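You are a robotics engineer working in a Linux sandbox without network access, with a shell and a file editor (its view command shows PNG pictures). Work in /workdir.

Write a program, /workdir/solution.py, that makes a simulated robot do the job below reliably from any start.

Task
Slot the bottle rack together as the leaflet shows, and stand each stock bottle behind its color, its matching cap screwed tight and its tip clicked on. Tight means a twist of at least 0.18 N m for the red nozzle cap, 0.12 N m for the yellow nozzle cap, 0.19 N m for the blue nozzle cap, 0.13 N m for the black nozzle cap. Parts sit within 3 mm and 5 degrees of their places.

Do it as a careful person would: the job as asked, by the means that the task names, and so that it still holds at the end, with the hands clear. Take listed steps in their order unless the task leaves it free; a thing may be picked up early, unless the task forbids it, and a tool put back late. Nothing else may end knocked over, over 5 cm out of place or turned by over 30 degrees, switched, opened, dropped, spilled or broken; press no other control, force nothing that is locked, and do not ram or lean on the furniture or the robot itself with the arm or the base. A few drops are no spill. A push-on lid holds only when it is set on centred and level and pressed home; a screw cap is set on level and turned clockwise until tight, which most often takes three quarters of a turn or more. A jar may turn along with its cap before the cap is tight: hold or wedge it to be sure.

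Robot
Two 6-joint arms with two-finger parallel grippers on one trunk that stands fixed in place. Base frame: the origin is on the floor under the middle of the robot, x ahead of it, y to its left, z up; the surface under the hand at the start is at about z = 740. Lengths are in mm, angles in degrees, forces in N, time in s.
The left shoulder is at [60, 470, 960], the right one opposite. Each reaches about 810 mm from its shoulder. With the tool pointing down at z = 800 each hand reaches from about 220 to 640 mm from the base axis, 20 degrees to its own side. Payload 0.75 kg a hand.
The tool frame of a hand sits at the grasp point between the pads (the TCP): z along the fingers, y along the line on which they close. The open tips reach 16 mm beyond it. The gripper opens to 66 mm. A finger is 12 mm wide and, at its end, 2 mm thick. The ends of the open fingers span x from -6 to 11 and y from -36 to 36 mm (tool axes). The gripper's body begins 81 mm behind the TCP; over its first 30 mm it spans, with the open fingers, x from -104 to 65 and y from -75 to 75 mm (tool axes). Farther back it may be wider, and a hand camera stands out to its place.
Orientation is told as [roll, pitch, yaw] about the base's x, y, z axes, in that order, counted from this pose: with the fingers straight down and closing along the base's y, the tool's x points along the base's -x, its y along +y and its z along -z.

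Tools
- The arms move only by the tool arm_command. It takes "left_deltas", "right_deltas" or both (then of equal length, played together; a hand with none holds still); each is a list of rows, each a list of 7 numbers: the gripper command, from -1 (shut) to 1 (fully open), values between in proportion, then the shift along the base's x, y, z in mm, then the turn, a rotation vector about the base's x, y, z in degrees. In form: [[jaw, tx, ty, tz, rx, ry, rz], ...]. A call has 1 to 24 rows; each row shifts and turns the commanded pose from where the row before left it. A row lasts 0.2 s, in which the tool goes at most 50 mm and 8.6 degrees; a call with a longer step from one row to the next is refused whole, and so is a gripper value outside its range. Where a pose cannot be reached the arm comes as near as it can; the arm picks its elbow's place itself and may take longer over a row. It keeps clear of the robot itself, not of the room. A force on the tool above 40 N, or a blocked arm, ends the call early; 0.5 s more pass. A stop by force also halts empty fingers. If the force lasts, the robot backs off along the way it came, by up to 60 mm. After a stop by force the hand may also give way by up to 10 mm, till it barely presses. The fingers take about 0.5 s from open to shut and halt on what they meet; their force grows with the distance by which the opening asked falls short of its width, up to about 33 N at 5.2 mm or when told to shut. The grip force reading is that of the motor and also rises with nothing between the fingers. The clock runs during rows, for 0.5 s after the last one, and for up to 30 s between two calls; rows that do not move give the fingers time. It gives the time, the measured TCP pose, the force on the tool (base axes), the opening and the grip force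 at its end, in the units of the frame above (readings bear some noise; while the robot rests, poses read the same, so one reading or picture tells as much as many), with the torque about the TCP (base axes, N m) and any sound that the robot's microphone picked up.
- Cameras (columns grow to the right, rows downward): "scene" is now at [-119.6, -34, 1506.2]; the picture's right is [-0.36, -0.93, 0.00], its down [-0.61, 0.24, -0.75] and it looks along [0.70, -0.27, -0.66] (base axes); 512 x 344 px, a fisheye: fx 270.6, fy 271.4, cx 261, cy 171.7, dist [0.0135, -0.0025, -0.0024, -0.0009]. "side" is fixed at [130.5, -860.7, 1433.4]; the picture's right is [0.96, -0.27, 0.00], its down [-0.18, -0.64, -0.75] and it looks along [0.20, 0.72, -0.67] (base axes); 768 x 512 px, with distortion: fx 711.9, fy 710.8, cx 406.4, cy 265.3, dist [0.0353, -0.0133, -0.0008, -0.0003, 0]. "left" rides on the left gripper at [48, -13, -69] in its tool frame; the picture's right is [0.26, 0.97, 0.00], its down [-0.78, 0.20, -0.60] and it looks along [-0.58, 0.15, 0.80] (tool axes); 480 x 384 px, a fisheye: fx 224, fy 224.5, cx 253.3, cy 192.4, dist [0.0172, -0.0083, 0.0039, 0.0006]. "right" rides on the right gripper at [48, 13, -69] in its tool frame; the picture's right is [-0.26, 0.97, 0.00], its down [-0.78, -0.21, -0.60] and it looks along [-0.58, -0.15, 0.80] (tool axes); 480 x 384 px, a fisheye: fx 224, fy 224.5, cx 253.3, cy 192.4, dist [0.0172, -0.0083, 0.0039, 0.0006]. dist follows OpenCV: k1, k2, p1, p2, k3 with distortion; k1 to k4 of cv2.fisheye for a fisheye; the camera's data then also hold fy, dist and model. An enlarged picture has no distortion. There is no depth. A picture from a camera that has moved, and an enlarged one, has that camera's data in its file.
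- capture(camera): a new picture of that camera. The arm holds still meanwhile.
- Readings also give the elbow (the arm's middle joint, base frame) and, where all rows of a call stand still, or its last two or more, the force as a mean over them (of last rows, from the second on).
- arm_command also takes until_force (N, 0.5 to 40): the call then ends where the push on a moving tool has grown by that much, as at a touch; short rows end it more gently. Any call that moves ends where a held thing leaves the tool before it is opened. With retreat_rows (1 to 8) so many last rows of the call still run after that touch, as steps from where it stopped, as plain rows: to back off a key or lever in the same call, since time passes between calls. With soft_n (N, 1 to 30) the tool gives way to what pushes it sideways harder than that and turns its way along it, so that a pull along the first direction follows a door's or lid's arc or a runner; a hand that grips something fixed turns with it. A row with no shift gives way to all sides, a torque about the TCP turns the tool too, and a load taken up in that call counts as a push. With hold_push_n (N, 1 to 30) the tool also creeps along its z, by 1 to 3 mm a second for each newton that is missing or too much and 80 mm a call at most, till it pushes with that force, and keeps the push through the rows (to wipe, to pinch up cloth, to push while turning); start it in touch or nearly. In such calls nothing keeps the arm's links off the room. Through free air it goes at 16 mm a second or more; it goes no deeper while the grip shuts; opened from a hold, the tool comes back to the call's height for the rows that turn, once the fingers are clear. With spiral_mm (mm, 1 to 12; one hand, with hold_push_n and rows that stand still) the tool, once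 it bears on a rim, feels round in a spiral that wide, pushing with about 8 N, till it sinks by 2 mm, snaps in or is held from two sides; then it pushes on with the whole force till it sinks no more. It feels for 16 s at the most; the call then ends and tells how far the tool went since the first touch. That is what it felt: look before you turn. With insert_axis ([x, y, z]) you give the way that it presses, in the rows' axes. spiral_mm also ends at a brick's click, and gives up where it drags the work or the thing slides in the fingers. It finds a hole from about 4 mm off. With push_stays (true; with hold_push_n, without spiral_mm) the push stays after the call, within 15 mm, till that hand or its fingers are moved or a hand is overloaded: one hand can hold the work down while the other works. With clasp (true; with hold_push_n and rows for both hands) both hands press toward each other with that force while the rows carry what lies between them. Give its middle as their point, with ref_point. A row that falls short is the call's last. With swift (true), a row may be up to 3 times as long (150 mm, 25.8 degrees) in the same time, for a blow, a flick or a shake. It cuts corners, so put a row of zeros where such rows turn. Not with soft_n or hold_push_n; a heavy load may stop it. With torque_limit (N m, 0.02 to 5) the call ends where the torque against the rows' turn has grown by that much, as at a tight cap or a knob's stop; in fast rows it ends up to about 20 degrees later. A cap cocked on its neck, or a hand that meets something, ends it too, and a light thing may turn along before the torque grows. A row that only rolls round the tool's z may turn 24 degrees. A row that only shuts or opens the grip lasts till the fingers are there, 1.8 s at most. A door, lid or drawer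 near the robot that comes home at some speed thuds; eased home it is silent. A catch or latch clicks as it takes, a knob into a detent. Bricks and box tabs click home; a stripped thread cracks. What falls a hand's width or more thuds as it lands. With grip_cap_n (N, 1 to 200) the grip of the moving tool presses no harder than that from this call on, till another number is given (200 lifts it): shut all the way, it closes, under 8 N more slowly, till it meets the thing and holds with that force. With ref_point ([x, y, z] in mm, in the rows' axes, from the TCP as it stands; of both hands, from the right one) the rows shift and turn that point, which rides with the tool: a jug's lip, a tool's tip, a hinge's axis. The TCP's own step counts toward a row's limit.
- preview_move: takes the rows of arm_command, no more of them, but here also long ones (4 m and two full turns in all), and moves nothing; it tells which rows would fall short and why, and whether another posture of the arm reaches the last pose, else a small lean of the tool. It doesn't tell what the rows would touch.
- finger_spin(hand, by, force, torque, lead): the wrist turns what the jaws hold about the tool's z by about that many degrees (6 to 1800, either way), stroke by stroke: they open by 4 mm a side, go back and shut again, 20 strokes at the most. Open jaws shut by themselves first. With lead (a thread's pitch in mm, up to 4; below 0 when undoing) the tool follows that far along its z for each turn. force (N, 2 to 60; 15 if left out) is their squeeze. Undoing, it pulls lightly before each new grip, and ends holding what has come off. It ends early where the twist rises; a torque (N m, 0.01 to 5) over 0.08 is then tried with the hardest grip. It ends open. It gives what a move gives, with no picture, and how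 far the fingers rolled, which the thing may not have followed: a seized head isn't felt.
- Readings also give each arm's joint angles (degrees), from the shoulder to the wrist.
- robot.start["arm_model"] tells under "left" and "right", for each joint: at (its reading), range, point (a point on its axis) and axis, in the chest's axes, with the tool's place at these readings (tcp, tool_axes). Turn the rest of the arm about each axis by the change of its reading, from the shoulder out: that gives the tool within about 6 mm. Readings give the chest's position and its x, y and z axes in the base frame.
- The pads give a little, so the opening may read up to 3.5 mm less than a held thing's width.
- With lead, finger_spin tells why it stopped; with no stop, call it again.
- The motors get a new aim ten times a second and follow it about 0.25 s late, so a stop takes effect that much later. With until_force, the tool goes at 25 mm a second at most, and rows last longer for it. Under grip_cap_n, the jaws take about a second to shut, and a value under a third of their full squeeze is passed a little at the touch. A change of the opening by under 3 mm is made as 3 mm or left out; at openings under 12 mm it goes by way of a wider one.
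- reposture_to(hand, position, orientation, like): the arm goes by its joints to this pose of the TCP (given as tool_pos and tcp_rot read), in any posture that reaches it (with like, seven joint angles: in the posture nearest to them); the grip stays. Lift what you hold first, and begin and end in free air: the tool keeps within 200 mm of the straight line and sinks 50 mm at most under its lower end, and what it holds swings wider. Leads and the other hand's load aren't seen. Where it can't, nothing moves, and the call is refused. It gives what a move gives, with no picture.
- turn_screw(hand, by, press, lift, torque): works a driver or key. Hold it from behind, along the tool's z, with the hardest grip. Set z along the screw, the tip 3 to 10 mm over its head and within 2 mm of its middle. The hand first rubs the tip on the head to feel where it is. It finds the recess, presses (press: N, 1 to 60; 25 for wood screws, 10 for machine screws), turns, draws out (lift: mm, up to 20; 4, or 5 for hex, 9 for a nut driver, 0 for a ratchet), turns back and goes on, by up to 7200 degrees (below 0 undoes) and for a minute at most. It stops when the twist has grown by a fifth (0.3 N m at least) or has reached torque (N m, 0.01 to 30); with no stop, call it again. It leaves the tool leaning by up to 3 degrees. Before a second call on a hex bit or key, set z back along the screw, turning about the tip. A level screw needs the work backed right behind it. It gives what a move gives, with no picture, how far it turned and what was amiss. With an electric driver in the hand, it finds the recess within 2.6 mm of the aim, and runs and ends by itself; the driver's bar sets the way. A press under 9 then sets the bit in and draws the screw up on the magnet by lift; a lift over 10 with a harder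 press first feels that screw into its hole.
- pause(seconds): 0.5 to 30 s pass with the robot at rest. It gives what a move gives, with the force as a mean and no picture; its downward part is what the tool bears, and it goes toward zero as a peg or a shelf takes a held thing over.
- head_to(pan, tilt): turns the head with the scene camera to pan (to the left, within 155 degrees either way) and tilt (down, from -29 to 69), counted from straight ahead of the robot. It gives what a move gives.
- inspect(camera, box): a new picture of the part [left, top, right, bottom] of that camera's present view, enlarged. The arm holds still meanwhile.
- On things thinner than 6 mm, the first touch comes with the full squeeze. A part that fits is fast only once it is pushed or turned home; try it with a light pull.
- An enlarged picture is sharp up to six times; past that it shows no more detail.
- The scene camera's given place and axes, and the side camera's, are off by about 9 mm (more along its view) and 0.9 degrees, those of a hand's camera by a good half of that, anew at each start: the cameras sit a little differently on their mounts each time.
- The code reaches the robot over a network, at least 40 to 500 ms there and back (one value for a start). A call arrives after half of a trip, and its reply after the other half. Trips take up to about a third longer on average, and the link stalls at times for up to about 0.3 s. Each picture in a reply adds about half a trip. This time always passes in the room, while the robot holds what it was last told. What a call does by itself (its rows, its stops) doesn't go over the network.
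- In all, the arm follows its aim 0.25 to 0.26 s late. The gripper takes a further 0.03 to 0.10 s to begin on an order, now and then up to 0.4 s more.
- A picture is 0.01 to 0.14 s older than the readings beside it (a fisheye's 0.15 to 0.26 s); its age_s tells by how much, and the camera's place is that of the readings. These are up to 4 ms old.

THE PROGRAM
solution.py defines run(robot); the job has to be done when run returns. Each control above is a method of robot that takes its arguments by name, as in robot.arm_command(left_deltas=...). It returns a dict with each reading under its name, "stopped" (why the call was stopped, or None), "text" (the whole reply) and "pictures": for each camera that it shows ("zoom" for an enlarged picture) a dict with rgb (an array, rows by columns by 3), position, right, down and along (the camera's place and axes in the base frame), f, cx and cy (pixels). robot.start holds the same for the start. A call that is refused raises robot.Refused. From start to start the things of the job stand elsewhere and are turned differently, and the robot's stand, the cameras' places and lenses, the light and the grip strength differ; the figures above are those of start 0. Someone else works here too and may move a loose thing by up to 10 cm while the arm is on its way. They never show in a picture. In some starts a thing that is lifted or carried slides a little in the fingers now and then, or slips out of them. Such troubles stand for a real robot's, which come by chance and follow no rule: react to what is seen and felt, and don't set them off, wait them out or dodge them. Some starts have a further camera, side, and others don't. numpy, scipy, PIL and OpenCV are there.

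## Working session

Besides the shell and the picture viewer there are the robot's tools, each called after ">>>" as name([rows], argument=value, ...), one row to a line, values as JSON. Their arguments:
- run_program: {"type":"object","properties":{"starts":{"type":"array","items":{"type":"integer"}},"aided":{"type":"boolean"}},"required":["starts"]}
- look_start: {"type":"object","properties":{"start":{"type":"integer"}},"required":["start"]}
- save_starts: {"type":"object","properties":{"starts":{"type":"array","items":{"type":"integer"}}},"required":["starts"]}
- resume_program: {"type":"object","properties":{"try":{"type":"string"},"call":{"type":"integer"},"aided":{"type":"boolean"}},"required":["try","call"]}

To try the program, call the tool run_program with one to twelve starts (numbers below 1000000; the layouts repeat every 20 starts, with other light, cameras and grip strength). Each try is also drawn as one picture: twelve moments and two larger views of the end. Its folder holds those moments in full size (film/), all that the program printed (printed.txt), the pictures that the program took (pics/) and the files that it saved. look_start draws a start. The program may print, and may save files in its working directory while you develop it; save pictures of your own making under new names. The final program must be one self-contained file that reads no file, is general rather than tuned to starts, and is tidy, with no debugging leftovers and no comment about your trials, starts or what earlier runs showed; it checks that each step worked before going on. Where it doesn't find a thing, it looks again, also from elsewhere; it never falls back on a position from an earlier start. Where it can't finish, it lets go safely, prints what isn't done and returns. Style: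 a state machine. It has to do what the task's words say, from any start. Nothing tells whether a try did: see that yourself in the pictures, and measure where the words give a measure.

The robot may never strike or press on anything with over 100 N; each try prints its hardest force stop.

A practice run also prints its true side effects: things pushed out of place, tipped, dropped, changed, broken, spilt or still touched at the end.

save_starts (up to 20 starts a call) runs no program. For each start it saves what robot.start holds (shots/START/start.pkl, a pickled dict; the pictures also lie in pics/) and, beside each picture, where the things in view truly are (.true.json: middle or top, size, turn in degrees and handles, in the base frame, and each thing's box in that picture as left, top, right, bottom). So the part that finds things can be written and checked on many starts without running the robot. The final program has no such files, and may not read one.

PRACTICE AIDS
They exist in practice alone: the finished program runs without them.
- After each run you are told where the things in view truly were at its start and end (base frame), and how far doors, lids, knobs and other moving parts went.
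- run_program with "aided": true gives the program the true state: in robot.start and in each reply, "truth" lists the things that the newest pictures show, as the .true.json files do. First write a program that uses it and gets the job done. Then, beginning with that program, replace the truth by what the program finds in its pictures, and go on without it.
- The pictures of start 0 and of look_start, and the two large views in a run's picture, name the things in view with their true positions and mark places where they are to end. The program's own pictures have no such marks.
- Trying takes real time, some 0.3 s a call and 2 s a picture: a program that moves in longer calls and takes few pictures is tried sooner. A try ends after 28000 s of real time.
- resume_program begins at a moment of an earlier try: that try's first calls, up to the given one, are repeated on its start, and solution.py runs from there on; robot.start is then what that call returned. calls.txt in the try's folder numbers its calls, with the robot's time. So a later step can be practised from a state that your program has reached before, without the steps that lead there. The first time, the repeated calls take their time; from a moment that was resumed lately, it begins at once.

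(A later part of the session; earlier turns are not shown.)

```bash
cd /workdir && ls && ls runs | tail -15 && wc -l src/*.py && grep -n "STATE RECOVER" runs/041_start*/log.txt | cut -c1-200
```

```text
build.py
exp
pics
runs
shots
solution.py
src
start0
tmp
038_start200
039_start208
040_start203
041_start220
041_start222
041_start223
041_start225
041_start228
041_start229
041_start231
041_start235
041_start236
041_start237
041_start238
041_start239
   157 src/a_geom.py
   245 src/b_shapes.py
   437 src/c_vision.py
   295 src/d_arm.py
   279 src/e_world.py
   154 src/f_scene.py
   278 src/g_plan.py
   528 src/h_skills.py
   307 src/i_job.py
  2680 total
runs/041_start220/log.txt:339:[401 710] STATE RECOVER set the red cap on the red bottle is not where it was
runs/041_start220/log.txt:343:[413 732] STATE RECOVER set the red cap on the red cap is not where it was
runs/041_start220/log.txt:357:[438 779] STATE RECOVER set the red cap on the base is not where it was
runs/041_start220/log.txt:369:[465 828] STATE RECOVER set the red cap on the red bottle is not where it was
runs/041_start220/log.txt:381:[492 880] STATE RECOVER set the red cap on the red bottle is not where it was
runs/041_start220/log.txt:390:[510 917] STATE RECOVER set the red cap on the red cap is not where it was
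runs/041_start220/log.txt:401:[522 936] STATE RECOVER set the red cap on the red cap is not where it was
runs/041_start220/log.txt:415:[544 973] STATE RECOVER set the red cap on the red bottle is not where it was
runs/041_start223/log.txt:568:[872 1187] STATE RECOVER click the red tip on the fingers did not close on the red tip
runs/041_start235/log.txt:354:[448 809] STATE RECOVER set the yellow cap on the yellow cap is not where it was
runs/041_start235/log.txt:621:[951 1651] STATE RECOVER click the black tip on the left hand is held up by something
runs/041_start236/log.txt:222:[233 454] STATE RECOVER slot in divider 4 the divider's notch does not catch the wall
runs/041_start236/log.txt:693:[999 1820] STATE RECOVER click the black tip on the fingers did not close on the black tip
runs/041_start236/log.txt:700:[1004 1832] STATE RECOVER click the black tip on the black tip is not where it was
runs/041_start236/log.txt:707:[1018 1875] STATE RECOVER click the black tip on the black tip is not where it was
runs/041_start236/log.txt:718:[1042 1936] STATE RECOVER click the black tip on the black tip is not where it was
runs/041_start236/log.txt:728:[1052 1955] STATE RECOVER click the black tip on the black tip is not where it was
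runs/041_start236/log.txt:736:[1060 1967] STATE RECOVER click the black tip on the black tip can't be taken as it lies
runs/041_start236/log.txt:744:[1068 1984] STATE RECOVER click the black tip on the black tip can't be taken as it lies
runs/041_start236/log.txt:752:[1076 2001] STATE RECOVER click the black tip on the black tip can't be taken as it lies
runs/041_start236/log.txt:763:[1089 2030] STATE RECOVER click the black tip on the black tip can't be taken as it lies
runs/041_start236/log.txt:772:[1099 2055] STATE RECOVER click the black tip on the black tip can't be taken as it lies
runs/041_start236/log.txt:781:[1109 2079] STATE RECOVER click the black tip on the black tip can't be taken as it lies
runs/041_start236/log.txt:789:[1119 2103] STATE RECOVER click the black tip on the black tip is not where it was
runs/041_start236/log.txt:796:[1128 2123] STATE RECOVER click the black tip on the black tip is not where it was
runs/041_start236/log.txt:806:[1141 2147] STATE RECOVER click the black tip on the black tip is not where it was
runs/041_start236/log.txt:815:[1153 2169] STATE RECOVER click the black tip on the black tip is not where it was
runs/041_start236/log.txt:825:[1168 2206] STATE RECOVER click the black tip on the black tip is not where it was
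runs/041_start238/log.txt:533:[835 1196] STATE RECOVER click the red tip on the right arm was stopped: stopped in row 1 (right hand): the force on the tool passed its limit at 43 N (the readings are f
runs/041_start239/log.txt:582:[955 1390] STATE RECOVER click the yellow tip on the fingers did not close on the yellow tip
runs/041_start239/log.txt:587:[960 1403] STATE RECOVER click the yellow tip on the yellow tip is not where it was
```

```bash
cd /workdir && cat src/i_job.py
```

```text
# ---------------------------------------------------------------- the job

State = enum.Enum("State", "SURVEY CHOOSE FIND EXAMINE SHIFT_RACK TAKE FIT PUT_ASIDE SCREW CHECK INSPECT CENTRE RECOVER FINISH DONE")
Step = collections.namedtuple("Step", "title parts host seat")
MOST_TRIES, MOST_TROUBLES = 8, 40


class Job:
    """The state machine. Each state is a method that returns the next state."""

    def __init__(self, robot):
        self.link, self.scene = Link(robot), Scene()
        self.hands, self.head = Hands(self.link, self.scene), Head(self.link)
        self.planner = self.hands.planner
        self.step = self.part = self.arm = self.trouble = None
        self.doubtful, self.passed, self.places = {self.scene.rail, *self.scene.tips.values()}, set(), []
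        self.tries, self.troubles, self.fittings, self.overshoot = collections.Counter(), 0, 0, np.zeros(3)

    def run(self, state=State.SURVEY):
        while state is not State.DONE:
            checkpoint(self, state)  # dev
            try:
                state = getattr(self, state.name.lower())()
            except Trouble as trouble:
                print(f"Trouble: {trouble}")
                self.trouble, self.troubles = trouble, self.troubles + 1
                state = State.DONE if state is State.FINISH else State.RECOVER if self.troubles < MOST_TROUBLES else State.FINISH

    def may_try(self, what, most=MOST_TRIES):
        self.tries[what] += 1
        return self.tries[what] <= most

    def open_steps(self):
        """What is still to do, in the leaflet's order; the cells far from the right arm come first."""
        scene, base = self.scene, self.scene.base
        colours = sorted(COLORS, key=lambda c: base.known and -np.linalg.norm(apply(base.T, (CELLS[c], 0, 0)) - self.hands.right.chain.shoulder))
        taken = [thing.seat[0, 3] for thing in scene.dividers if thing.fast]
        spare = [thing for thing in scene.dividers if not thing.fast]
        steps = [Step(f"slot in divider {k}", spare, base, pose((x, 0, GROOVE_FLOOR), rot_z(90)))
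                 for k, x in enumerate(STATIONS, 1) if x not in taken]
        steps += [Step("slot in the rail", [scene.rail], base, pose((0, -HALF_SPAN, FLOOR_TOP)))] * (not scene.rail.fast)
        steps += [Step(f"stand the {c} bottle in the rack", [scene.bottles[c]], base, pose((CELLS[c], 0, FLOOR_TOP)))
                  for c in colours if not scene.bottles[c].fast]
        steps += [Step(f"set the {c} cap on", [scene.caps[c]], scene.bottles[c], pose((0, 0, LOOSE_CAP)))
                  for c in colours if scene.caps[c].host is None]
        steps += [Step(f"screw the {c} cap tight", [scene.caps[c]], scene.bottles[c], pose((0, 0, TIGHT_CAP)))
                  for c in colours if not scene.caps[c].fast]
        return steps + [Step(f"click the {c} tip on", [scene.tips[c]], scene.caps[c], pose((0, 0, TIP_SEAT)))
                        for c in colours if not scene.tips[c].fast]

    def survey(self):
        """Finds the parts from the head, and calibrates head and arms against them."""
        scene, head = self.scene, self.head
        for arm in self.hands.arms:
            arm.repost(self.hands.parking(arm))
        view = head.panorama(*HEAD_SPAN)
        for thing in 2 * [scene.base, scene.rail, *scene.bottles.values()]:
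            if not thing.known:
                scene.spot(view, view.T, [thing], HEAD_SPAN, (0, 0), 0.5 if thing.round else 0.35, rests=slice(1))
        if not scene.base.known:
            raise Trouble("the rack's base is not to be seen")
        scene.table = Table(view, view.T, scene.known)
        scene.spot(view, view.T, scene.dividers, *self.region([scene.rail], 300), 0.4, rests=slice(1))
        scene.table = Table(view, view.T, scene.known)
        for cap in scene.caps.values():
            scene.spot(view, view.T, [cap], *self.region(scene.bottles.values(), 280), 0.5, rests=slice(1))
        marks = scene.known
        survey = Survey([head, *self.hands.arms], marks)
        survey.absorb(head, view, marks)
        for arm, near in ((self.hands.right, scene.caps.values()), (self.hands.left, scene.dividers)):
            self.calibrate(survey, arm, marks, [thing for thing in near if thing.known] or [scene.base])
        for thing in marks:
            thing.rest(thing.own)
        scene.table = Table(view, head.camera(view), marks)
        for tip in scene.tips.values():
            scene.spot(view, head.camera(view), [tip], *self.region(scene.caps.values(), 170), 0.48)
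        self.tries["surveyed"] = 1
        return State.CHOOSE

    @staticmethod
    def region(things, reach):
        centres = [thing.middle for thing in things if thing.known]
        return (centres, reach) if centres else (HEAD_SPAN, (0, 0))

    def calibrate(self, survey, arm, marks, near):
        """Shows the arm's camera the things from several sides."""
        seated, good = False, 0
        sides = [(0, 0, 0), (-110, 0, 0), (0, 25, 60), (0, 25, -60), (100, 0, 0)]
        views = [(near, side) for side in sides] + [([self.scene.base], side) for side in sides]
        for k, (things, side) in enumerate(views):
            T = self.planner.vantage(arm, np.mean([thing.middle for thing in things], 0), 130, *side)
            if T is None or (good >= 6 and k > len(sides)):
                continue
            self.hands.travel(arm, T)
            view = arm.picture()
            seated = seated or survey.seat_camera(arm, view)
            good += bool(survey.absorb(arm, view, marks, 380))
            note("calibrate", arm.name, k, seated, good, arm.error.round(1), np.sqrt(np.diag(survey.P))[survey.blocks[arm]][:6].round(2))  # dev
        if good < 3:
            raise Trouble(f"the {arm.name} hand's camera could not be calibrated")

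    def choose(self):
        """Picks the next step and the part for it."""
        scene, steps = self.scene, self.open_steps()
        if not scene.base.known:
            self.part = scene.base
            return State.FIND
        if not steps:
            return State.INSPECT
        self.step = steps[0]
        if not scene.base.riders and self.rack_cost() > self.planner.rack_places()[0][0] + 15 and self.may_try("shift", 4):
            return State.SHIFT_RACK
        place = apply(self.step.host.T, self.step.seat[:3, 3])
        self.step.parts.sort(key=lambda part: np.linalg.norm(part.middle - place) + 500 * (not part.stands) if part.known else math.inf)
        self.part = self.step.parts[0]
        if not self.part.known:
            return State.FIND
        if not self.may_try(self.step.title):
            return State.FINISH
        if self.part.host is self.step.host and self.part.kind == "cap":
            return State.SCREW
        return State.EXAMINE if self.part in self.doubtful else State.TAKE

    def find(self):
        """Looks for the missing part near where it was, then from the head, then all over the table."""
        part, scene = self.part, self.scene
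        if not self.may_try(f"find the {part.name}", 14):
            print(f"The {part.name} is nowhere to be found.")
            return State.FINISH
        kin = [thing.middle for thing in scene.known if thing.kind == part.kind and thing.host is None]
        likely = part.last_seen if part.last_seen is not None else np.mean(kin or [TABLE_MIDDLE], 0)
        grid = sorted((vec(x, y, MAT_TOP) for y in (-330, -130, 70, 270, 470) for x in (290, 480)), key=lambda at: np.linalg.norm(at - likely))
        if not self.search_around(vec(*likely[:2], MAT_TOP), (0, 90, -90)):
            for arm in self.hands.arms:
                self.hands.park(arm)
            view = self.head.panorama(*HEAD_SPAN)
            if not (scene.spot(view, self.head.camera(view), [part], HEAD_SPAN, (0, 0), 0.42) or any(self.search_around(at, (0,)) for at in grid)):
                part.decoys.clear()
                self.tries[f"find the {part.name}"] += 4
                return State.FIND
        return State.EXAMINE

    def search_around(self, centre, spins):
        for arm in self.hands.look_down_on(centre, 190, spins):
            view = arm.picture()
            if self.scene.spot(view, arm.camera(view), [self.part], [centre], 190, 0.45, [arm.fingers()]):
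                return True
        return False

    def examine(self):
        self.hands.examine(self.part)
        self.doubtful.discard(self.part)
        return State.CHOOSE if self.part is self.scene.base else State.TAKE

    def rack_cost(self):
        T = self.scene.base.T
        return float(self.planner.rack_costs(T[0, 3:], T[1, 3:], vec(heading(T[:3, 0])))[0])

    def shift_rack(self):
        """Moves the base to where both arms can work on it."""
        base, options = self.scene.base, []
        for cost, goal in self.planner.rack_places():
            if options and cost > min(option[0] for option in options):
                break
            way = self.planner.sweep(base.T, goal)
            plan = way and self.planner.grasp(base, [goal], way)
            if plan:
                options.append((cost + 0.3 * plan.cost + 0.06 * abs(wrap(heading(goal[:3, 0]) - heading(base.T[:3, 0]))), plan, way))
        if options:
            _, plan, way = min(options, key=lambda option: option[0])
            self.arm, self.part = plan.arm, base
            note("rack", plan.arm.name, plan.goal[:3, 3], heading(plan.goal[:3, 0]), plan.cost, min(o[0] for o in options), self.rack_cost())  # dev
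            if self.hands.take(base, plan):
                self.hands.carry_base(plan.arm, way)
        return State.CHOOSE

    def take(self):
        """Takes a part that can go straight to its place, or else one that has to be turned or passed on first."""
        goal = self.step.host.T @ self.step.seat
        parts = [part for part in self.step.parts if part.known]
        for rest, self.part in itertools.product([None] + self.part.rests()[:1 + self.part.round], parts):
            for self.places in [[]] if rest is None else filter(None, self.planner.stopovers(self.part, rest, goal)):
                plan = self.planner.grasp(self.part, self.places or [goal])
                if plan:
                    self.arm, self.fittings = plan.arm, 0
                    note("plan", self.part.name, len(self.places), plan.arm.name, round(plan.cost, 1), plan.width, plan.arm.solve(self.part.T @ plan.spin @ inv(plan.grip)).round(), plan.arm.solve(plan.goal @ inv(plan.grip)).round(), round(angle_between(plan.grip[:3, 2], -UP)))  # dev
                    return State.CHOOSE if not self.hands.take(self.part, plan) else State.PUT_ASIDE if self.places else State.FIT
        raise Lost(parts[0], "can't be taken as it lies")

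    def fit(self):
        hands, arm, (_, _, host, seat) = self.hands, self.arm, self.step
        self.fittings += 1
        if self.part.kind == "bottle":
            hands.stand_in(arm, seat)
        elif self.part.kind == "cap":
            hands.set_on(arm, host, seat)
        elif self.part.kind == "tip":
            hands.click_on(arm, host, seat)
        elif self.part.kind == "rail":
            hands.slot_rail(arm, seat)
        else:
            hands.slot_divider(arm, seat)
        return State.CHECK

    def put_aside(self):
        self.doubtful |= {self.arm.held} & {self.scene.rail}
        self.hands.put_aside(self.arm, self.places)
        return State.CHOOSE

    def screw(self):
        self.arm = self.hands.left
        screwing = Screwing(self.hands, self.part)
        screwing.take_places()
        if screwing.in_cell:
            screwing.tighten_in_cell(screwing.run_down())
            return State.CHECK
        screwing.tighten_aloft(screwing.run_down())
        self.part.fasten(self.step.seat)
        self.step, self.part, self.fittings = self.open_steps()[0], screwing.bottle, 0
        return State.FIT

    def check(self):
        """Looks whether the part just left really sits in its place. A click or a tight thread tells more than a picture."""
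        part, seat = self.part, self.step.seat
        if not self.hands.review(part, self.arm):
            raise Lost(part)
        felt = part.kind == "tip" or seat[2, 3] == TIGHT_CAP
        if not part.round and not self.sits(part, seat):
            part.seat = shifted(seat, (part.seat - seat)[:3, 3] * UP)
            self.hands.measure_height(part)
        if not (self.sits(part, seat) or felt):
            part.rest(part.T)
            raise Trouble(f"the {part.name} does not sit in its place")
        if felt or part.kind != "cap":
            part.fasten(seat)
        else:
            part.seat = seat
        return State.CHOOSE

    @staticmethod
    def sits(part, seat):
        miss, tilt = part.seat[:3, 3] - seat[:3, 3], angle_between(part.seat[:3, 2], UP)
        note("check", part.name, miss.round(1), round(tilt, 1))  # dev
        return np.abs(miss).max() < (4.0 if part.round else 2.5) and tilt < (8 if part.round else 3)

    def inspect(self):
        """Looks each finished bottle over once more."""
        self.arm = self.hands.left
        self.hands.park(self.hands.right)
        for colour in [colour for colour in COLORS if colour not in self.passed]:
            self.part = self.scene.caps[colour]
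            capping = Capping(self.hands, self.part)
            capping.arrive()
            if not self.hands.review(self.scene.tips[colour], self.arm):
                raise Lost(self.scene.tips[colour])
            note("inspect", colour, (capping.astray @ self.scene.base.T[:3, :3]).round(1))  # dev
            audit(self, colour)  # dev
            if np.linalg.norm(capping.astray) > 1.7 and self.may_try(f"centre {colour}", 4):
                return State.CENTRE
            self.passed.add(colour)
        return State.FINISH

    def centre(self):
        capping = Capping(self.hands, self.part)
        capping.centre(self.overshoot)
        self.overshoot = self.overshoot + 0.5 * capping.astray
        return State.INSPECT

    def recover(self):
        """Gets the hands clear and the picture of things right after a trouble."""
        if not self.tries["surveyed"]:
            return State.SURVEY if self.may_try("survey", 2) else State.FINISH
        for arm in reversed(self.hands.arms):
            if arm.held and not arm.grips:
                print(f"The {arm.held.name} has slipped from the fingers.")
                arm.held.last_seen, arm.held = arm.load[:3, 3], None
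            if arm.tool()[2, 3] < 1000:
                self.hands.withdraw(arm)
                with contextlib.suppress(Trouble):
                    arm.repost(arm.tool(), arm.q)
        lost = self.trouble.thing if isinstance(self.trouble, Lost) else None
        if self.arm and self.arm.held:
            if not self.may_try(self.step.title):
                return State.FINISH
            return State.FIT if self.fittings in (1, 2) and self.part is not self.scene.base and not isinstance(self.trouble, (Lost, Awkward)) else State.PUT_ASIDE
        if lost and lost.known and (lost.host is None or not self.hands.review(lost)):
            lost.forget()
        return State.CHOOSE

    def finish(self):
        """Tells what is left undone, puts down what is still held and takes the hands away."""
        steps = self.open_steps()
        print("Not done: " + "; ".join(step.title for step in steps) if steps else "The rack is together and filled.")
        if self.tries["surveyed"]:
            for arm in self.hands.arms:
                if arm.held:
                    self.hands.put_aside(arm)
            for arm in reversed(self.hands.arms):
                self.hands.park(arm)
        return State.DONE


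def run(robot):
    return develop(robot)  # dev
    Job(robot).run()
```

```bash
cd /workdir && cat src/h_skills.py
```

```text
# ---------------------------------------------------------------- handling

PRESS, SWAY = 3.5, 2.2
TIGHT = {"red": 0.18, "yellow": 0.12, "blue": 0.19, "black": 0.13}


class Fitting:
    """Guides the thing in an arm's hand relative to its seat on a host. Offsets are along the seat's
    axes; it tilts about the point `pivot` along the seat's x."""

    def __init__(self, scene, arm, host, seat, pivot=0.0):
        self.scene, self.arm, self.host, self.seat, self.pivot = scene, arm, host, seat, pivot

    @property
    def frame(self):
        return self.host.T @ self.seat @ pose((self.pivot, 0, 0))

    def tool(self, height, along=0.0, across=0.0, roll=0.0, pitch=0.0, yaw=0.0):
        offset = pose((along, across, height), rot_z(yaw) @ rot_y(pitch) @ rot_x(roll))
        return self.frame @ offset @ pose((-self.pivot, 0, 0)) @ inv(self.arm.grip)

    @property
    def offset(self):
        return deviation(inv(self.frame) @ self.arm.load @ pose((self.pivot, 0, 0)), np.eye(4))

    @property
    def height(self):
        return self.offset[2]

    def go(self, height, pace=5.0, touching=False, **offsets):
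        self.arm.move(self.tool(height, **offsets), pace=pace, touching=touching)
        note("  go", round(height, 1), *(f"{k[:2]}{v:.1f}" for k, v in offsets.items()), self.offset.round(1), self.arm.read("force"))  # dev

    def wriggle(self, height, **offsets):
        """Goes down to that height, rocking across the seat so that a plate does not jam in its slots."""
        levels = np.arange(self.height - 3, height + 1, -3.0)
        rocking = [self.tool(level, across=SWAY * (-1) ** k, **offsets) for k, level in enumerate(levels)]
        self.arm.move(*rocking, self.tool(height, **offsets), pace=3, touching=True)
        note("  wriggle", round(height, 1), *(f"{k[:2]}{v:.1f}" for k, v in offsets.items()), self.offset.round(1), self.arm.read("force"))  # dev

    def sway(self, high, low, **offsets):
        """Sinks slowly while going to and fro along the seat, so that a corner finds its gap before it bears on anything."""
        turns = [self.tool(level, along=4 * (-1) ** k, **offsets) for k, level in enumerate(np.linspace(high, low + 1, 6))]
        self.arm.move(self.tool(high, along=-4, **offsets), *turns, self.tool(low, **offsets), pace=3, touching=True)
        note("  sway", round(high, 1), round(low, 1), self.offset.round(1), self.arm.read("force"))  # dev

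    def work_down(self, goal, ways):
        """Goes down step by step, on to the next of the offsets whenever the thing binds. Returns whether it got there."""
        for offsets in ways:
            before = math.inf
            while goal < self.height < before - 1.5:
                before = self.height
                self.go(max(before - 6, -PRESS), 2.5, True, along=self.offset[0] / 2, **offsets)
        return self.height <= goal

    def look(self):
        self.scene.confirm(self.arm, self.host)

    def hover(self, height, within=0.5, **offsets):
        """Lines the thing up at that height, by sight."""
        for _ in range(3):
            self.go(height + 2, **offsets)
            aim = self.tool(height, **offsets)
            self.look()
            if np.linalg.norm(deviation(self.tool(height, **offsets), aim)) < 3:
                break
        self.arm.settle(self.tool(height, **offsets), within, apply(self.arm.grip, (self.pivot, 0, 0)))
        note("  hover", self.offset.round(1))  # dev

    def feel(self, level, steps):
        """Bears lightly on an edge at that level and goes through the offsets until the thing drops past it.
        Where it only dips, it is straightened and rocked further down."""
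        self.go(level - PRESS, 2.5, True, **steps[0])
        borne, past = self.height, level - 4.2
        for offsets in steps:
            if self.height >= past:
                self.go(min(self.height, level + 1) - PRESS, 1.0, True, **offsets)
            if past <= self.height < borne - 1.8:
                self.wriggle(self.height - 7.5, along=self.offset[0])
                borne = self.height
        return self.height < past


class Hands:
    """What the arms can do with the parts."""

    def __init__(self, link, scene):
        self.link, self.scene = link, scene
        self.left, self.right = self.arms = Arm(link, "left"), Arm(link, "right")
        self.planner = Planner(scene, *self.arms)

    @staticmethod
    def parking(arm):
        side = math.copysign(1, arm.chain.shoulder[1])
        return pose(arm.chain.shoulder + (140, 290 * side, 140), tool_rotation(40 * side))

    def park(self, arm):
        if np.linalg.norm(arm.tool()[:3, 3] - self.parking(arm)[:3, 3]) > 40:
            self.planner.travel(arm, self.parking(arm))

    def travel(self, arm, T):
        self.park(self.right if arm is self.left else self.left)
        self.planner.travel(arm, T)

    def nearest(self, point):
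        """The arms with an empty hand, the handier for that point first."""
        free = [arm for arm in self.arms if not arm.held]
        return sorted(free, key=lambda arm: math.dist(point, arm.chain.shoulder) + 0.3 * math.dist(point, arm.tool()[:3, 3]))

    def point_camera(self, arm, T):
        arm.jaw = 1.0
        self.travel(arm, T)
        return arm

    def look_down_on(self, point, distance, spins):
        """Yields an arm each time that its camera has been brought over the point."""
        for spin in spins:
            for arm in self.nearest(point):
                T = self.planner.vantage(arm, point, distance, spin)
                if T is not None:
                    yield self.point_camera(arm, T)
                    break

    def look_aslant(self, plate, distance):
        """Yields an arm each time that its camera has been brought before a face of the upright plate, the front first."""
        middle, back = plate.middle, plate.T[:3, 1]
        for side in (1, -1):
            for arm, spin, lean in itertools.product(self.nearest(middle), (0, 180, 60, -60), (40, 30)):
                toward = heading(side * back) - heading(middle - arm.chain.shoulder)
                T = self.planner.vantage(arm, middle, distance, toward + spin, lean, toward)
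                if T is not None:
                    yield self.point_camera(arm, T)
                    break

    def examine(self, thing):
        """Takes a close look, to tell how a thing stands or lies."""
        middle, distance = thing.middle, 55 + 0.7 * thing.shape.radius
        aslant = self.look_aslant(thing, distance) if thing.stands and not thing.round else ()
        for arm in itertools.chain(aslant, self.look_down_on(middle, distance, (0, 70, -70))):
            view = arm.picture()
            thing.forget()
            if self.scene.spot(view, arm.camera(view), [thing], [middle], 22 + 0.2 * thing.shape.radius, 0.45, [arm.fingers()]):
                body = self.scene.look(arm, thing)[thing]
                if body.seen >= 8 and body.agreement > (0.7 if thing.kind == "tip" else 0.5):
                    return
        thing.decoys.append(middle)
        raise Lost(thing)

    def review(self, thing, arm=None):
        """Measures a thing that sits on another, from more sides if need be. Returns whether it was seen."""
        arms = itertools.chain([arm] if arm else [], self.look_down_on(thing.middle, 75 + 0.5 * thing.shape.radius, (0, 80, -80)))
        return any(convincing(self.scene.look(arm, thing)[thing]) for arm in arms)

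    def measure_height(self, plate):
        """Measures a plate by its face, which tells its height better than a look from above."""
        any(convincing(self.scene.look(arm, plate)[plate]) for arm in self.look_aslant(plate, 90))

    def take(self, thing, plan):
        """Takes hold of the thing and lifts it free. Returns False if it lies too far off for the plan."""
        arm, planned = plan.arm, thing.T

        def tool(height):
            return shifted(thing.T @ plan.spin @ inv(plan.grip), UP * height)

        arm.jaw = jaw_for(plan.width + AROUND)
        self.travel(arm, tool(65 if thing.kind == "bottle" else 45))
        for height, shift, pace in ((16, 4, 12), (0, 1.5, 7)):
            self.scene.confirm(arm, thing, shift)
            if np.linalg.norm(deviation(thing.T, planned)) > 12:
                arm.move(shifted(arm.tool(), UP * (30 - height)), pace=12)
                return False
            thing.shunned = None if height else tool(0)[:3, 1]
            arm.move(tool(height), pace=pace)
        arm.settle(tool(0), 0.6, PAD)
        self.shut(arm, thing, plan.width)
        between = inv(arm.tool()) @ thing.T @ plan.spin
        arm.held, arm.source = thing, thing.T
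        thing.forget()
        arm.grip = arm.first_grip = shifted(plan.grip, (apply(between @ inv(plan.grip), PAD) - PAD) * (1, 0, 1))
        arm.move(shifted(arm.tool(), UP * (12 if thing.kind == "base" else 18)), pace=4)
        if thing.kind != "base":
            arm.move(shifted(arm.tool(), UP * 30), pace=15)
        return True

    @staticmethod
    def shut(arm, thing, width):
        arm.width = width
        arm.set_opening(0)
        note("  shut", thing.name, arm.read("opening"), arm.read("grip_force"))  # dev
        if not arm.grips:
            raise Trouble(f"the fingers did not close on the {thing.name}")

    def let_go(self, arm, rise, topping=None):
        """Opens and rises. A cap or tip may cling to one finger and take its bottle along; the hand then
        goes down again and opens wide, so that the cell strips it off."""
        arm.set_opening(arm.width + APART)
        arm.held, low = None, arm.tool()
        arm.move(shifted(low, UP * 20), pace=7)
        for sway in (0, 5, 9) if topping else ():
            if convincing(self.scene.look(arm, topping)[topping]):
                break
            note("  clings", topping.name)  # dev
            arm.move(low, pace=4, touching=True)
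            arm.set_opening(FULL_OPENING)
            arm.move(low @ pose((0, sway, 0)), low @ pose((0, -sway, 0)), low, shifted(low, UP * 20), pace=5)
        if rise > 20:
            arm.move(shifted(arm.tool(), UP * (rise - 20)), pace=20)

    def withdraw(self, arm):
        """Backs a hand off from whatever it is at, with its load if it has one."""
        if not arm.held:
            arm.set_opening(max(arm.read("opening") + 10, 24))
        T = arm.tool()
        if T[2, 2] > -0.4 and not arm.held:
            arm.move(T @ pose((0, 0, -STAND_OFF)), pace=10)
        else:
            arm.move(arm.tool(self.planner.raised(arm, arm.q, min(T[2, 3] + 70, 960))), pace=12)

    def set_down(self, arm, T):
        """Lowers the thing in the hand to the pose T on the table and leaves it there."""
        thing = arm.held
        arm.move(shifted(T, UP * 6) @ inv(arm.grip), pace=10)
        arm.move(shifted(T, -UP * 2) @ inv(arm.grip), pace=2.5, touching=True)
        thing.rest(levelled(arm.load, T))
        arm.relax()
        self.let_go(arm, 55)
        self.scene.confirm(arm, thing, shift=4)

    def carry_base(self, arm, way):
        arm.move(*[T @ inv(arm.grip) for T in way[1:]], pace=20)
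        self.set_down(arm, shifted(way[-1], -UP * ENTRY["base"]))

    def put_aside(self, arm, places=()):
        """Puts the thing in the hand down on one of the places, or else on any free one, or else where it came from."""
        thing = arm.held
        self.scene.look(arm)
        for choice in itertools.chain([places], (self.planner.free_places(thing, rest) for rest in thing.rests()), [[arm.source]]):
            cost, goal = self.planner.placing(arm, thing, arm.grip, arm.width, choice)
            if cost < math.inf:
                self.travel(arm, shifted(goal, UP * 30) @ inv(arm.grip))
                return self.set_down(arm, goal)
        raise Trouble(f"there is no place to put the {thing.name} down")

    def approach(self, arm, host, seat, height, pivot=0.0, **offsets):
        """Brings the thing in the hand over its seat, turned as suits the arm."""
        thing = arm.held
        cost, goal = self.planner.placing(arm, thing, arm.grip, arm.width, [host.T @ seat])
        if cost == math.inf:
            cost, goal = self.planner.placing(arm, thing, arm.grip, arm.width, [host.T @ seat], slack=4.0)
        if cost == math.inf:
            raise Awkward(f"the {thing.name} can't be brought to its place as it is held")
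        fit = Fitting(self.scene, arm, host, inv(host.T) @ goal, pivot)
        self.travel(arm, fit.tool(height, **offsets))
        fit.look()
        return fit

    def leave_on(self, fit, seat, rise):
        thing = fit.arm.held
        thing.mount(fit.host, seat)
        fit.arm.relax()
        self.let_go(fit.arm, rise, thing if fit.host.round else None)

    def slot_divider(self, arm, seat):
        """Halves a divider into the wall. Its short end goes into the wall's slot; tilted, so that
        one corner of its notch hangs low, it then sways down until the notch catches the wall."""
        top, notch, tilted = 53.0, 27.3, dict(along=-6, pitch=-9)
        fit = self.approach(arm, self.scene.base, seat, top + 28, HALF_SPAN, along=-6)
        self.enter_slots(fit, top, -6)
        for _ in range(2):
            fit.go(notch + 9, **tilted)
            fit.look()
            fit.go(notch + 3, **tilted)
            fit.go(notch - 2.5, 2.5, True, **tilted)
            level = fit.height
            if level < notch + 4:
                fit.sway(level + 2, level - 4, pitch=-9)
                if fit.height < level - 1.5 and fit.work_down(level - 9, [dict(pitch=pitch) for pitch in (-2, 2, -5, 5)]):
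                    return self.press_home(fit, seat, [dict(pitch=pitch, yaw=yaw) for pitch, yaw in ((0, 0), (2, 2), (-2, -2), (0, 0))])
            fit.go(notch + 6, along=fit.offset[0], pitch=-3)
        raise Awkward("the divider's notch does not catch the wall")

    def press_home(self, fit, seat, ways):
        fit.go(fit.height - 1, 4)
        fit.look()
        fit.work_down(1.5, ways)
        self.leave_on(fit, seat, 55)

    def slot_rail(self, arm, seat):
        """Halves the rail into the dividers: its low end is slid along till the first notch catches.
        The camera can't tell whether the rail has slid lengthwise in the fingers, so later tries suppose so."""
        top, notch, way = 50.0, 22.0, -math.copysign(1, inv(arm.grip)[0, 3])
        fit = self.approach(arm, self.scene.base, seat, top + 28, along=-3 * way)
        self.enter_slots(fit, top, -3 * way)
        fit.pivot = -way * STATIONS[-1]
        for further in (0, 0, 5, -10, 5, 10, -20):
            arm.suppose_slid(further)
            tilted = dict(along=-2.5 * way, pitch=-5.0 * way)
            fit.wriggle(notch + 9, **tilted)
            fit.look()
            fit.wriggle(notch + 3, **tilted)
            if self.catch_dividers(fit, notch, way, **tilted):
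                return self.press_home(fit, seat, [dict(across=y) for y in (0, 2, -2, 0)])
        arm.suppose_slid(10)
        raise Trouble("the rail's notches do not catch the dividers")

    @staticmethod
    def enter_slots(fit, top, along):
        arm = fit.arm
        side = min((1, -1), key=lambda s: arm.strain(arm.solve(fit.tool(top, roll=6 * s))))
        for _ in range(4):
            fit.hover(top + 7, 1.0, along=along, across=1.5 * side, roll=6 * side)
            if fit.feel(top, [dict(along=along, across=side * y, roll=6 * side) for y in np.arange(1.5, -10, -1.5)]):
                return fit.go(fit.height - 1, 4, along=along)
        raise Trouble(f"the {arm.held.name} does not enter its slot")

    @staticmethod
    def catch_dividers(fit, notch, way, along, pitch):
        """The rail gives in the fingers, so its low end is swept at a set height; then it is levelled and shaken in."""
        fit.go(notch - PRESS, 2.5, True, along=along, pitch=pitch)
        for x in (2, 5, 8):
            fit.go(notch - PRESS, 1.0, True, along=way * x, pitch=pitch)
        fit.go(notch - 9, 2.5, True, along=way * 3, pitch=0.6 * pitch)
        fit.go(notch - 9, 2.5, True, along=way * 3, pitch=0.2 * pitch)
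        fit.pivot, low_end = 0.0, fit.pivot
        if fit.feel(notch - 2, [dict(along=way * x) for x in (2, 0, -3, -6, 0, 3, 6)]):
            return True
        fit.pivot = low_end
        return False

    def lower_into(self, arm, host, seat, mouth, within):
        """Lowers a round thing into or onto its host, whose mouth is that far above the seat."""
        fit = self.approach(arm, host, seat, mouth + 25)
        for bearing in (None, None, 0, 180, 60, 240, 120, 300):
            nudge = {} if bearing is None else dict(zip(("along", "across"), 2 * rot_z(bearing)[:2, 0]))
            fit.hover(mouth + 5, within, **nudge)
            fit.go(mouth - 7, 2.5, True, **nudge)
            if fit.height < mouth - 2.5:
                return fit
        raise Trouble(f"the {arm.held.name} does not go into its place")

    def stand_in(self, arm, seat):
        fit = self.lower_into(arm, self.scene.base, seat, RACK_TOP - FLOOR_TOP, 0.7)
        fit.go(8, 8)
        fit.go(-2.5, 4, True)
        self.leave_on(fit, seat, 62)

    def set_on(self, arm, bottle, seat):
        fit = self.lower_into(arm, bottle, seat, BOTTLE_HEIGHT - LOOSE_CAP, 0.5)
        fit.go(-2.5, 5, True)
        self.leave_on(fit, seat, 45)

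    def click_on(self, arm, cap, seat):
        self.link.sounds.clear()
        fit = self.lower_into(arm, cap, seat, CAP_HEIGHT - TIP_SEAT, 0.4)
        fit.go(2, 2.5)
        for force in (4, 8, 12, 16, 21, 26, 32):
            if not self.link.heard("snap", "click") and fit.height > -3.5:
                arm.send([arm.bearing(arm.solve(fit.tool(min(fit.height, 3) - 2), arm.q), force)] * 3)
                note("  press", force, fit.offset.round(1), arm.read("force"))  # dev
        if not self.link.heard("snap", "click"):
            raise Awkward(f"the {arm.held.name} does not click on")
        self.leave_on(fit, seat, 40)


class Capping:
    """The left hand's work from straight above on a cap that sits on a bottle in the rack."""

    def __init__(self, hands, cap):
        self.hands, self.scene, self.arm = hands, hands.scene, hands.left
        self.cap, self.bottle = cap, cap.host

    def over(self, height, at=None):
        """The tool's pose that far over its grip on the cap, which may be thought at another place."""
        at = self.cap.T[:3, 3] if at is None else at
        return pose(at + UP * (FINGER_END + 1 + height), tool_rotation(heading(at - self.arm.chain.shoulder) + 130))

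    def arrive(self):
        self.arm.jaw = jaw_for(32.4 + APART)
        self.hands.planner.travel(self.arm, self.over(48))
        self.scene.confirm(self.arm, self.cap, shift=4)

    def grip_cap(self):
        self.arm.jaw = jaw_for(32.4 + APART)
        self.arm.move(self.over(18), pace=12)
        self.scene.confirm(self.arm, self.cap, shift=1.5)
        self.arm.move(self.over(0), pace=6)
        self.arm.settle(self.over(0), 0.6, PAD * (0, 0, 1))
        self.hands.shut(self.arm, self.cap, 32.4)

    @property
    def astray(self):
        """The way from the middle of the cell to the bottle, which from the rail's side looks a little farther than it is."""
        return (self.bottle.T[:3, 3] - apply(self.scene.base.T, (CELLS[self.bottle.colour], 0.4, 0))) * (1, 1, 0)

    def stand_at(self, home):
        """Lowers the bottle, feeling for its cell, until the tool is at `home`, and lets go."""
        arm = self.arm
        T = pose(home, arm.tool()[:3, :3])
        for nudge in [np.zeros(3)] + [4 * rot_z(bearing)[:, 0] for bearing in (0, 180, 90, 270)]:
            before = math.inf
            while 9 < (height := arm.tool()[2, 3] - home[2]) < before - 4:
                if before == math.inf and nudge.any():
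                    arm.move(shifted(T, nudge + UP * (height + 3)), pace=4, touching=True)
                before = height
                arm.move(shifted(T, nudge + UP * max(height - 11, 5)), pace=5, touching=True)
        arm.settle(shifted(T, UP * 2), 0.5, PAD)
        self.bottle.put(shifted(self.bottle.T, -self.astray))
        self.hands.let_go(arm, 45, self.cap)

    def centre(self, overshoot):
        """Lifts the bottle a little and stands it in the middle of its cell, allowing for how the hand tends to miss."""
        self.grip_cap()
        home = self.arm.tool()[:3, 3] - self.astray - overshoot
        self.arm.move(shifted(self.arm.tool(), UP * 6), pace=3)
        self.stand_at(home)


class Screwing(Capping):
    """The left hand runs a cap down, then lifts its bottle by it, so that the right hand can hold the
    bottle from the side while the cap is turned tight."""

    def __init__(self, hands, cap):
        super().__init__(hands, cap)
        self.holder, self.clockwise = hands.right, self.arm.chain.side * np.eye(6)[5]
        self.side = hands.planner.side_grip(self.bottle, self.bottle.T[:3, 3] + UP * LIFT, heading(self.scene.base.T[:3, 1]) + 180)
        self.in_cell = self.side is not None
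        self.side = self.side or hands.planner.side_grip_aloft(self.bottle)
        if self.side is None:
            raise Trouble(f"the {self.bottle.name} can't be held from the side")
        note("side", self.in_cell, self.side.place.round(), round(self.side.cost), self.side.posture.round())  # dev

    def beside(self, back, lift=0.0):
        return shifted(self.side.tool, self.bottle.T[:3, 3] + UP * lift) @ pose((0, 0, -back))

    @property
    def twist(self):
        return abs(self.arm.read("ft_torque")[2])

    def take_places(self):
        self.holder.jaw = jaw_for(55)
        if not self.in_cell:
            self.hands.park(self.holder)
        else:
            if np.abs(self.holder.q - self.side.posture).max() > 45:
                self.hands.park(self.arm)
            self.hands.planner.travel(self.holder, self.beside(STAND_OFF, LIFT), self.side.posture)
        self.arrive()

    def run_down(self):
        """Turns stroke by stroke until the cap sinks no more. Returns the twist that the wrist's friction shows."""
        arm = self.arm
        for stroke in range(6):
            self.grip_cap()
            q, heights, twists = arm.q, [], []
            for angle in (5, 70, 140, 210, 280):
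                arm.send([arm.bearing(q + angle * self.clockwise, 20)] * 2)
                heights.append(arm.tool()[2, 3])
                twists.append(self.twist)
            note("  stroke", self.cap.seat[:3, 3].round(1), (np.array(heights) - heights[0]).round(1), twists, arm.read("opening"))  # dev
            self.cap.seat = shifted(self.cap.seat, UP * (heights[-1] - heights[0]))
            arm.relax()
            self.hands.let_go(arm, 20, self.cap)
            arm.follow([arm.q + (q - arm.q) * self.clockwise ** 2] * 2)
            if heights[2] - heights[-1] < 0.7 and self.cap.seat[2, 3] < TIGHT_CAP + 2.5:
                return float(np.median(twists[1:]))
        raise Trouble(f"the {self.cap.name} does not run down its thread")

    def tighten_in_cell(self, friction):
        arm, bottle = self.arm, self.bottle
        self.grip_cap()
        seat, low = bottle.seat, arm.tool()
        home = low[:3, 3] - self.astray
        try:
            arm.move(shifted(low, UP * LIFT), pace=7)
            bottle.fast = False
            bottle.put(shifted(bottle.T, (arm.tool() - low)[:3, 3]))
            self.tighten(friction)
        finally:
            bottle.seat, bottle.fast = seat, True
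            self.stand_at(home)

    def tighten_aloft(self, friction):
        """Leaves the bottle hanging in the left hand."""
        arm, bottle, planner = self.arm, self.bottle, self.hands.planner
        goal = self.over(0, self.side.place + self.cap.seat[:3, 3])
        self.grip_cap()
        arm.held, arm.source = bottle, bottle.T
        arm.grip = arm.first_grip = inv(arm.tool()) @ bottle.T
        bottle.forget()
        arm.move(shifted(arm.tool(), UP * ENTRY["bottle"]), pace=7)
        planner.travel(arm, goal)
        bottle.rest(arm.load)
        try:
            planner.travel(self.holder, self.beside(STAND_OFF), self.side.posture)
            self.tighten(friction)
        finally:
            bottle.forget()

    def tighten(self, friction):
        waiting = self.beside(STAND_OFF)
        try:
            self.hold()
            self.turn_tight(friction)
        finally:
            self.arm.relax()
            self.holder.set_opening(55)
            self.holder.move(waiting, pace=10)

    def hold(self):
        for back, shift in ((35, 4), (0, 1.5)):
            self.scene.confirm(self.holder, self.bottle, shift)
            self.holder.move(self.beside(back), pace=8)
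        self.holder.settle(self.beside(0), 0.8, PAD)
        self.hands.shut(self.holder, self.bottle, 46.8)

    def turn_tight(self, friction):
        arm, tight = self.arm, TIGHT[self.cap.colour]
        q, angle, twists, ample = arm.q, 0.0, [0.0], friction + 1.5 * tight + 0.05
        while angle < 200 and arm.grips:
            angle += 2.5 if twists[-1] > friction + 0.06 or angle < 5 else 5.0
            arm.send([arm.lead(q) + angle * self.clockwise] * 2)
            twists.append(self.twist)
            note("  turn", angle, round((arm.q - q) @ self.clockwise, 1), twists[-1], round(ample, 2), self.holder.read("ft_torque")[2], arm.read("opening"))  # dev
            if twists[-1] > ample + 0.12 or np.mean(twists[-2:]) > ample or min(twists[-8:]) > friction + 1.2 * tight:
                return
        raise Trouble(f"the {self.cap.name} does not get tight")
```

```bash
cd /workdir && sed -n 305,345p runs/041_start220/log.txt | cut -c1-220; ls runs/041_start220 | head -30
```

```text
[357 632] plan black bottle 0 right 5.9 46.8 [ 18.  15. 121. -19.  38.  67.] [70. 50. 57. -6. 62. 30.] 15
[359 637]   look black bottle 0.82/81 [-0.1  0.   0.8 -0.  -0.2 -0. ] [34]
[361 640]   look black bottle 0.91/182 [-0.  -0.1  0.   0.   0.  -0. ] [93]
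[363 644]   shut black bottle 45.8 33.2
[365 647] STATE FIT stand the black bottle in the rack 
[367 652]   look base 0.78/223 [ 0.4 -0.4  0.4  0.1  0.  -0.1] | HELD 0.90/253 [ 0.7  0.3  0.  -0.2  0.8  0.1] [211, 221]
[367 652]   BIAS bottle [0.5 1.  0.1] [0.5 1.1 0.3]
[368 656]   go 57.0 [-0.7  0.4 57.4 -0.   0.3  0.4] [4.0, 12.5, -1.1]
[369 656]   look base 0.85/226 [-0.1  0.4  0.3  0.2  0.2  0.1] | HELD 0.82/260 [ 1.1  0.4 -0.1 -0.2  1.   0.1] [213, 217]
[369 656]   BIAS bottle [ 0.2  1.1 -0.4] [-0.   1.1 -0.2]
[370 658]   hover [-0.4 -0.3 55.  -0.2  0.2  0.1]
[371 660]   go 43.0 [ 0.   0.3 42.3 -0.  -0.  -0. ] [1.4, 3.5, 3.4]
[372 662]   go 8 [-0.2  0.3  8.3 -0.  -0.1  0.2] [0.9, 2.2, 3.6]
[373 664]   go -2.5 [ 1.7  0.5 -0.3 -0.  -0.4  0.2] [1.4, 4.2, 6.5]
[377 670] STATE CHECK stand the black bottle in the rack 
[378 670]   look base 0.74/213 [ 0.2  0.2  0.5  0.1  0.  -0. ] | black bottle 0.66/114 [ 1.1  2.   1.3 -0.3 -0.2 -0. ] [102, 102]
[378 670] check black bottle [-0.9 -1.8  0.8] 0.5
[378 670] STATE CHOOSE  
[378 670] STATE TAKE set the red cap on 
[378 670] plan red cap 0 right 11.1 32.4 [ 43.  37. 108. -22.  73. 160.] [ 53.  48.  59.   8.  34. -10.] 40
[381 679]   look red cap 0.94/115 [-0.4 -0.3  0.2  0.  -0.   0. ] [62]
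[383 681]   look red cap 0.88/131 [ 0.1  0.3 -0.1 -0.4  0.2  0. ] [63]
[387 686]   shut red cap 31.7 32.9
[389 690] STATE FIT set the red cap on 
[392 698]   look base 0.83/120 [ 0.3  0.   0.4 -0.1 -0.2 -0.1] | red bottle 0.82/118 [ 0.3  0.1  0.8 -0.4 -0.2 -0.1] | HELD 0.81/129 [-0.6 -0.  -0.2  0.2 -1.4 -0.2] [155, 162]
[392 698]   BIAS cap [ 1.1  0.3 -0.2] [ 1.   0.3 -0.7]
[393 701]   go 14.0 [-1.6 -1.6 11.3 -0.3  0.5  0.3] [-9.1, -13.5, -0.2]
[394 701]   look base 0.77/158 [ 0.1 -0.1 -0.1 -0.  -0.2 -0.1] | red bottle 0.77/96 [ 1.4  0.3 -0.7 -0.5 -0.9 -0.1] | HELD 0.80/133 [-0.3 -0.  -0.5  0.3 -1.3 -0.2] [146, 148]
[394 701]   BIAS cap [1.8 1.3 1.7] [1.5 0.9 1.1]
[398 706]   hover [-0.3 -0.1 11.5 -0.1  0.   0. ]
[399 708]   go 0.0 [ 2.6 -0.3  8.2 -0.2 -0.8 -0.1] [0.7, 3.3, 6.8]
[400 710]   go 14.0 [-1.  -0.8 13.7  0.2  0.3 -0.3] [0.3, -0.9, -5.3]
[401 710]   look base 0.81/150 [-0.2 -0.1  0.6  0.2  0.   0.3] | red bottle 0.24/94 [-0.2 -0.7 -0.5  1.3 -0.2  0.3] | HELD 0.80/131 [-0.5 -0.  -0.3  0.3 -1.2 -0.2] [99, 101, 108]
[401 710]   BIAS cap [ 2.3  2.  12.1] [ 2.2  1.9 11.6]
[401 710] STATE RECOVER set the red cap on the red bottle is not where it was
[403 714] STATE PUT_ASIDE set the red cap on 
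[404 714]   look  | HELD 0.80/130 [-0.4  0.  -0.2  0.2 -1.  -0.2] [52, 54]
[413 732]   look red cap 0.22/86 [  6.  -27.9  -0.1  -0.   -0.1   1.4] [-30, -15]
[413 732] STATE RECOVER set the red cap on the red cap is not where it was
[416 737] STATE CHOOSE  
[416 737] STATE FIND set the red cap on 
calls.txt
film
film.png
log.txt
moves.pkl
o0038.jpg
o0040.jpg
o0052.jpg
o0054.jpg
o0056.jpg
o0065.jpg
o0067.jpg
o0073.jpg
o0080.jpg
o0092.jpg
o0094.jpg
o0096.jpg
o0105.jpg
o0107.jpg
o0112.jpg
o0118.jpg
o0126.jpg
o0128.jpg
o0130.jpg
o0136.jpg
o0138.jpg
o0144.jpg
o0150.jpg
o0158.jpg
o0160.jpg
```

```bash
cd /workdir && ls runs/041_start220/o039*.jpg runs/041_start220/o04[01]*.jpg; cat tmp/sheet.py; sed -n 395,405p runs/041_start220/calls.txt | cut -c1-200; python3 tmp/sheet.py tmp/s.jpg 3 1.0 runs/041_start220/o0392.jpg runs/041_start220/o0394.jpg runs/041_start220/o0401.jpg runs/041_start220/o0404.jpg runs/041_start220/o0413.jpg
```

```text
runs/041_start220/o0392.jpg
runs/041_start220/o0394.jpg
runs/041_start220/o0401.jpg
runs/041_start220/o0404.jpg
runs/041_start220/o0413.jpg
import sys,cv2,numpy as np
def sheet(paths,out,cols,scale=1.0,labels=None):
    ims=[cv2.imread(p) if isinstance(p,str) else p for p in paths]
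    h=max(i.shape[0] for i in ims if i is not None);w=max(i.shape[1] for i in ims if i is not None)
    rows=(len(ims)+cols-1)//cols
    S=np.zeros((rows*h,cols*w,3),np.uint8)
    for k,i in enumerate(ims):
        if i is None: continue
        r,c=divmod(k,cols);S[r*h:r*h+i.shape[0],c*w:c*w+i.shape[1]]=i
        cv2.putText(S,str(labels[k]) if labels else str(k),(c*w+5,r*h+20),0,0.6,(0,255,0),2)
    if scale!=1: S=cv2.resize(S,None,fx=scale,fy=scale,interpolation=cv2.INTER_AREA if scale<1 else cv2.INTER_CUBIC)
    cv2.imwrite(out,S)
if __name__=='__main__':
    sheet(sys.argv[4:],sys.argv[1],int(sys.argv[2]),float(sys.argv[3]),[p.split('/')[-1][:14] for p in sys.argv[4:]])
395 703.0 s arm_command
396 704.0 s arm_command
397 705.0 s arm_command
398 706.0 s arm_command
399 708.0 s arm_command
400 709.5 s arm_command
401 709.7 s capture
402 713.5 s arm_command
403 714.5 s reposture_to
404 714.8 s capture
405 719.0 s arm_command
```

View /workdir/tmp/s.jpg

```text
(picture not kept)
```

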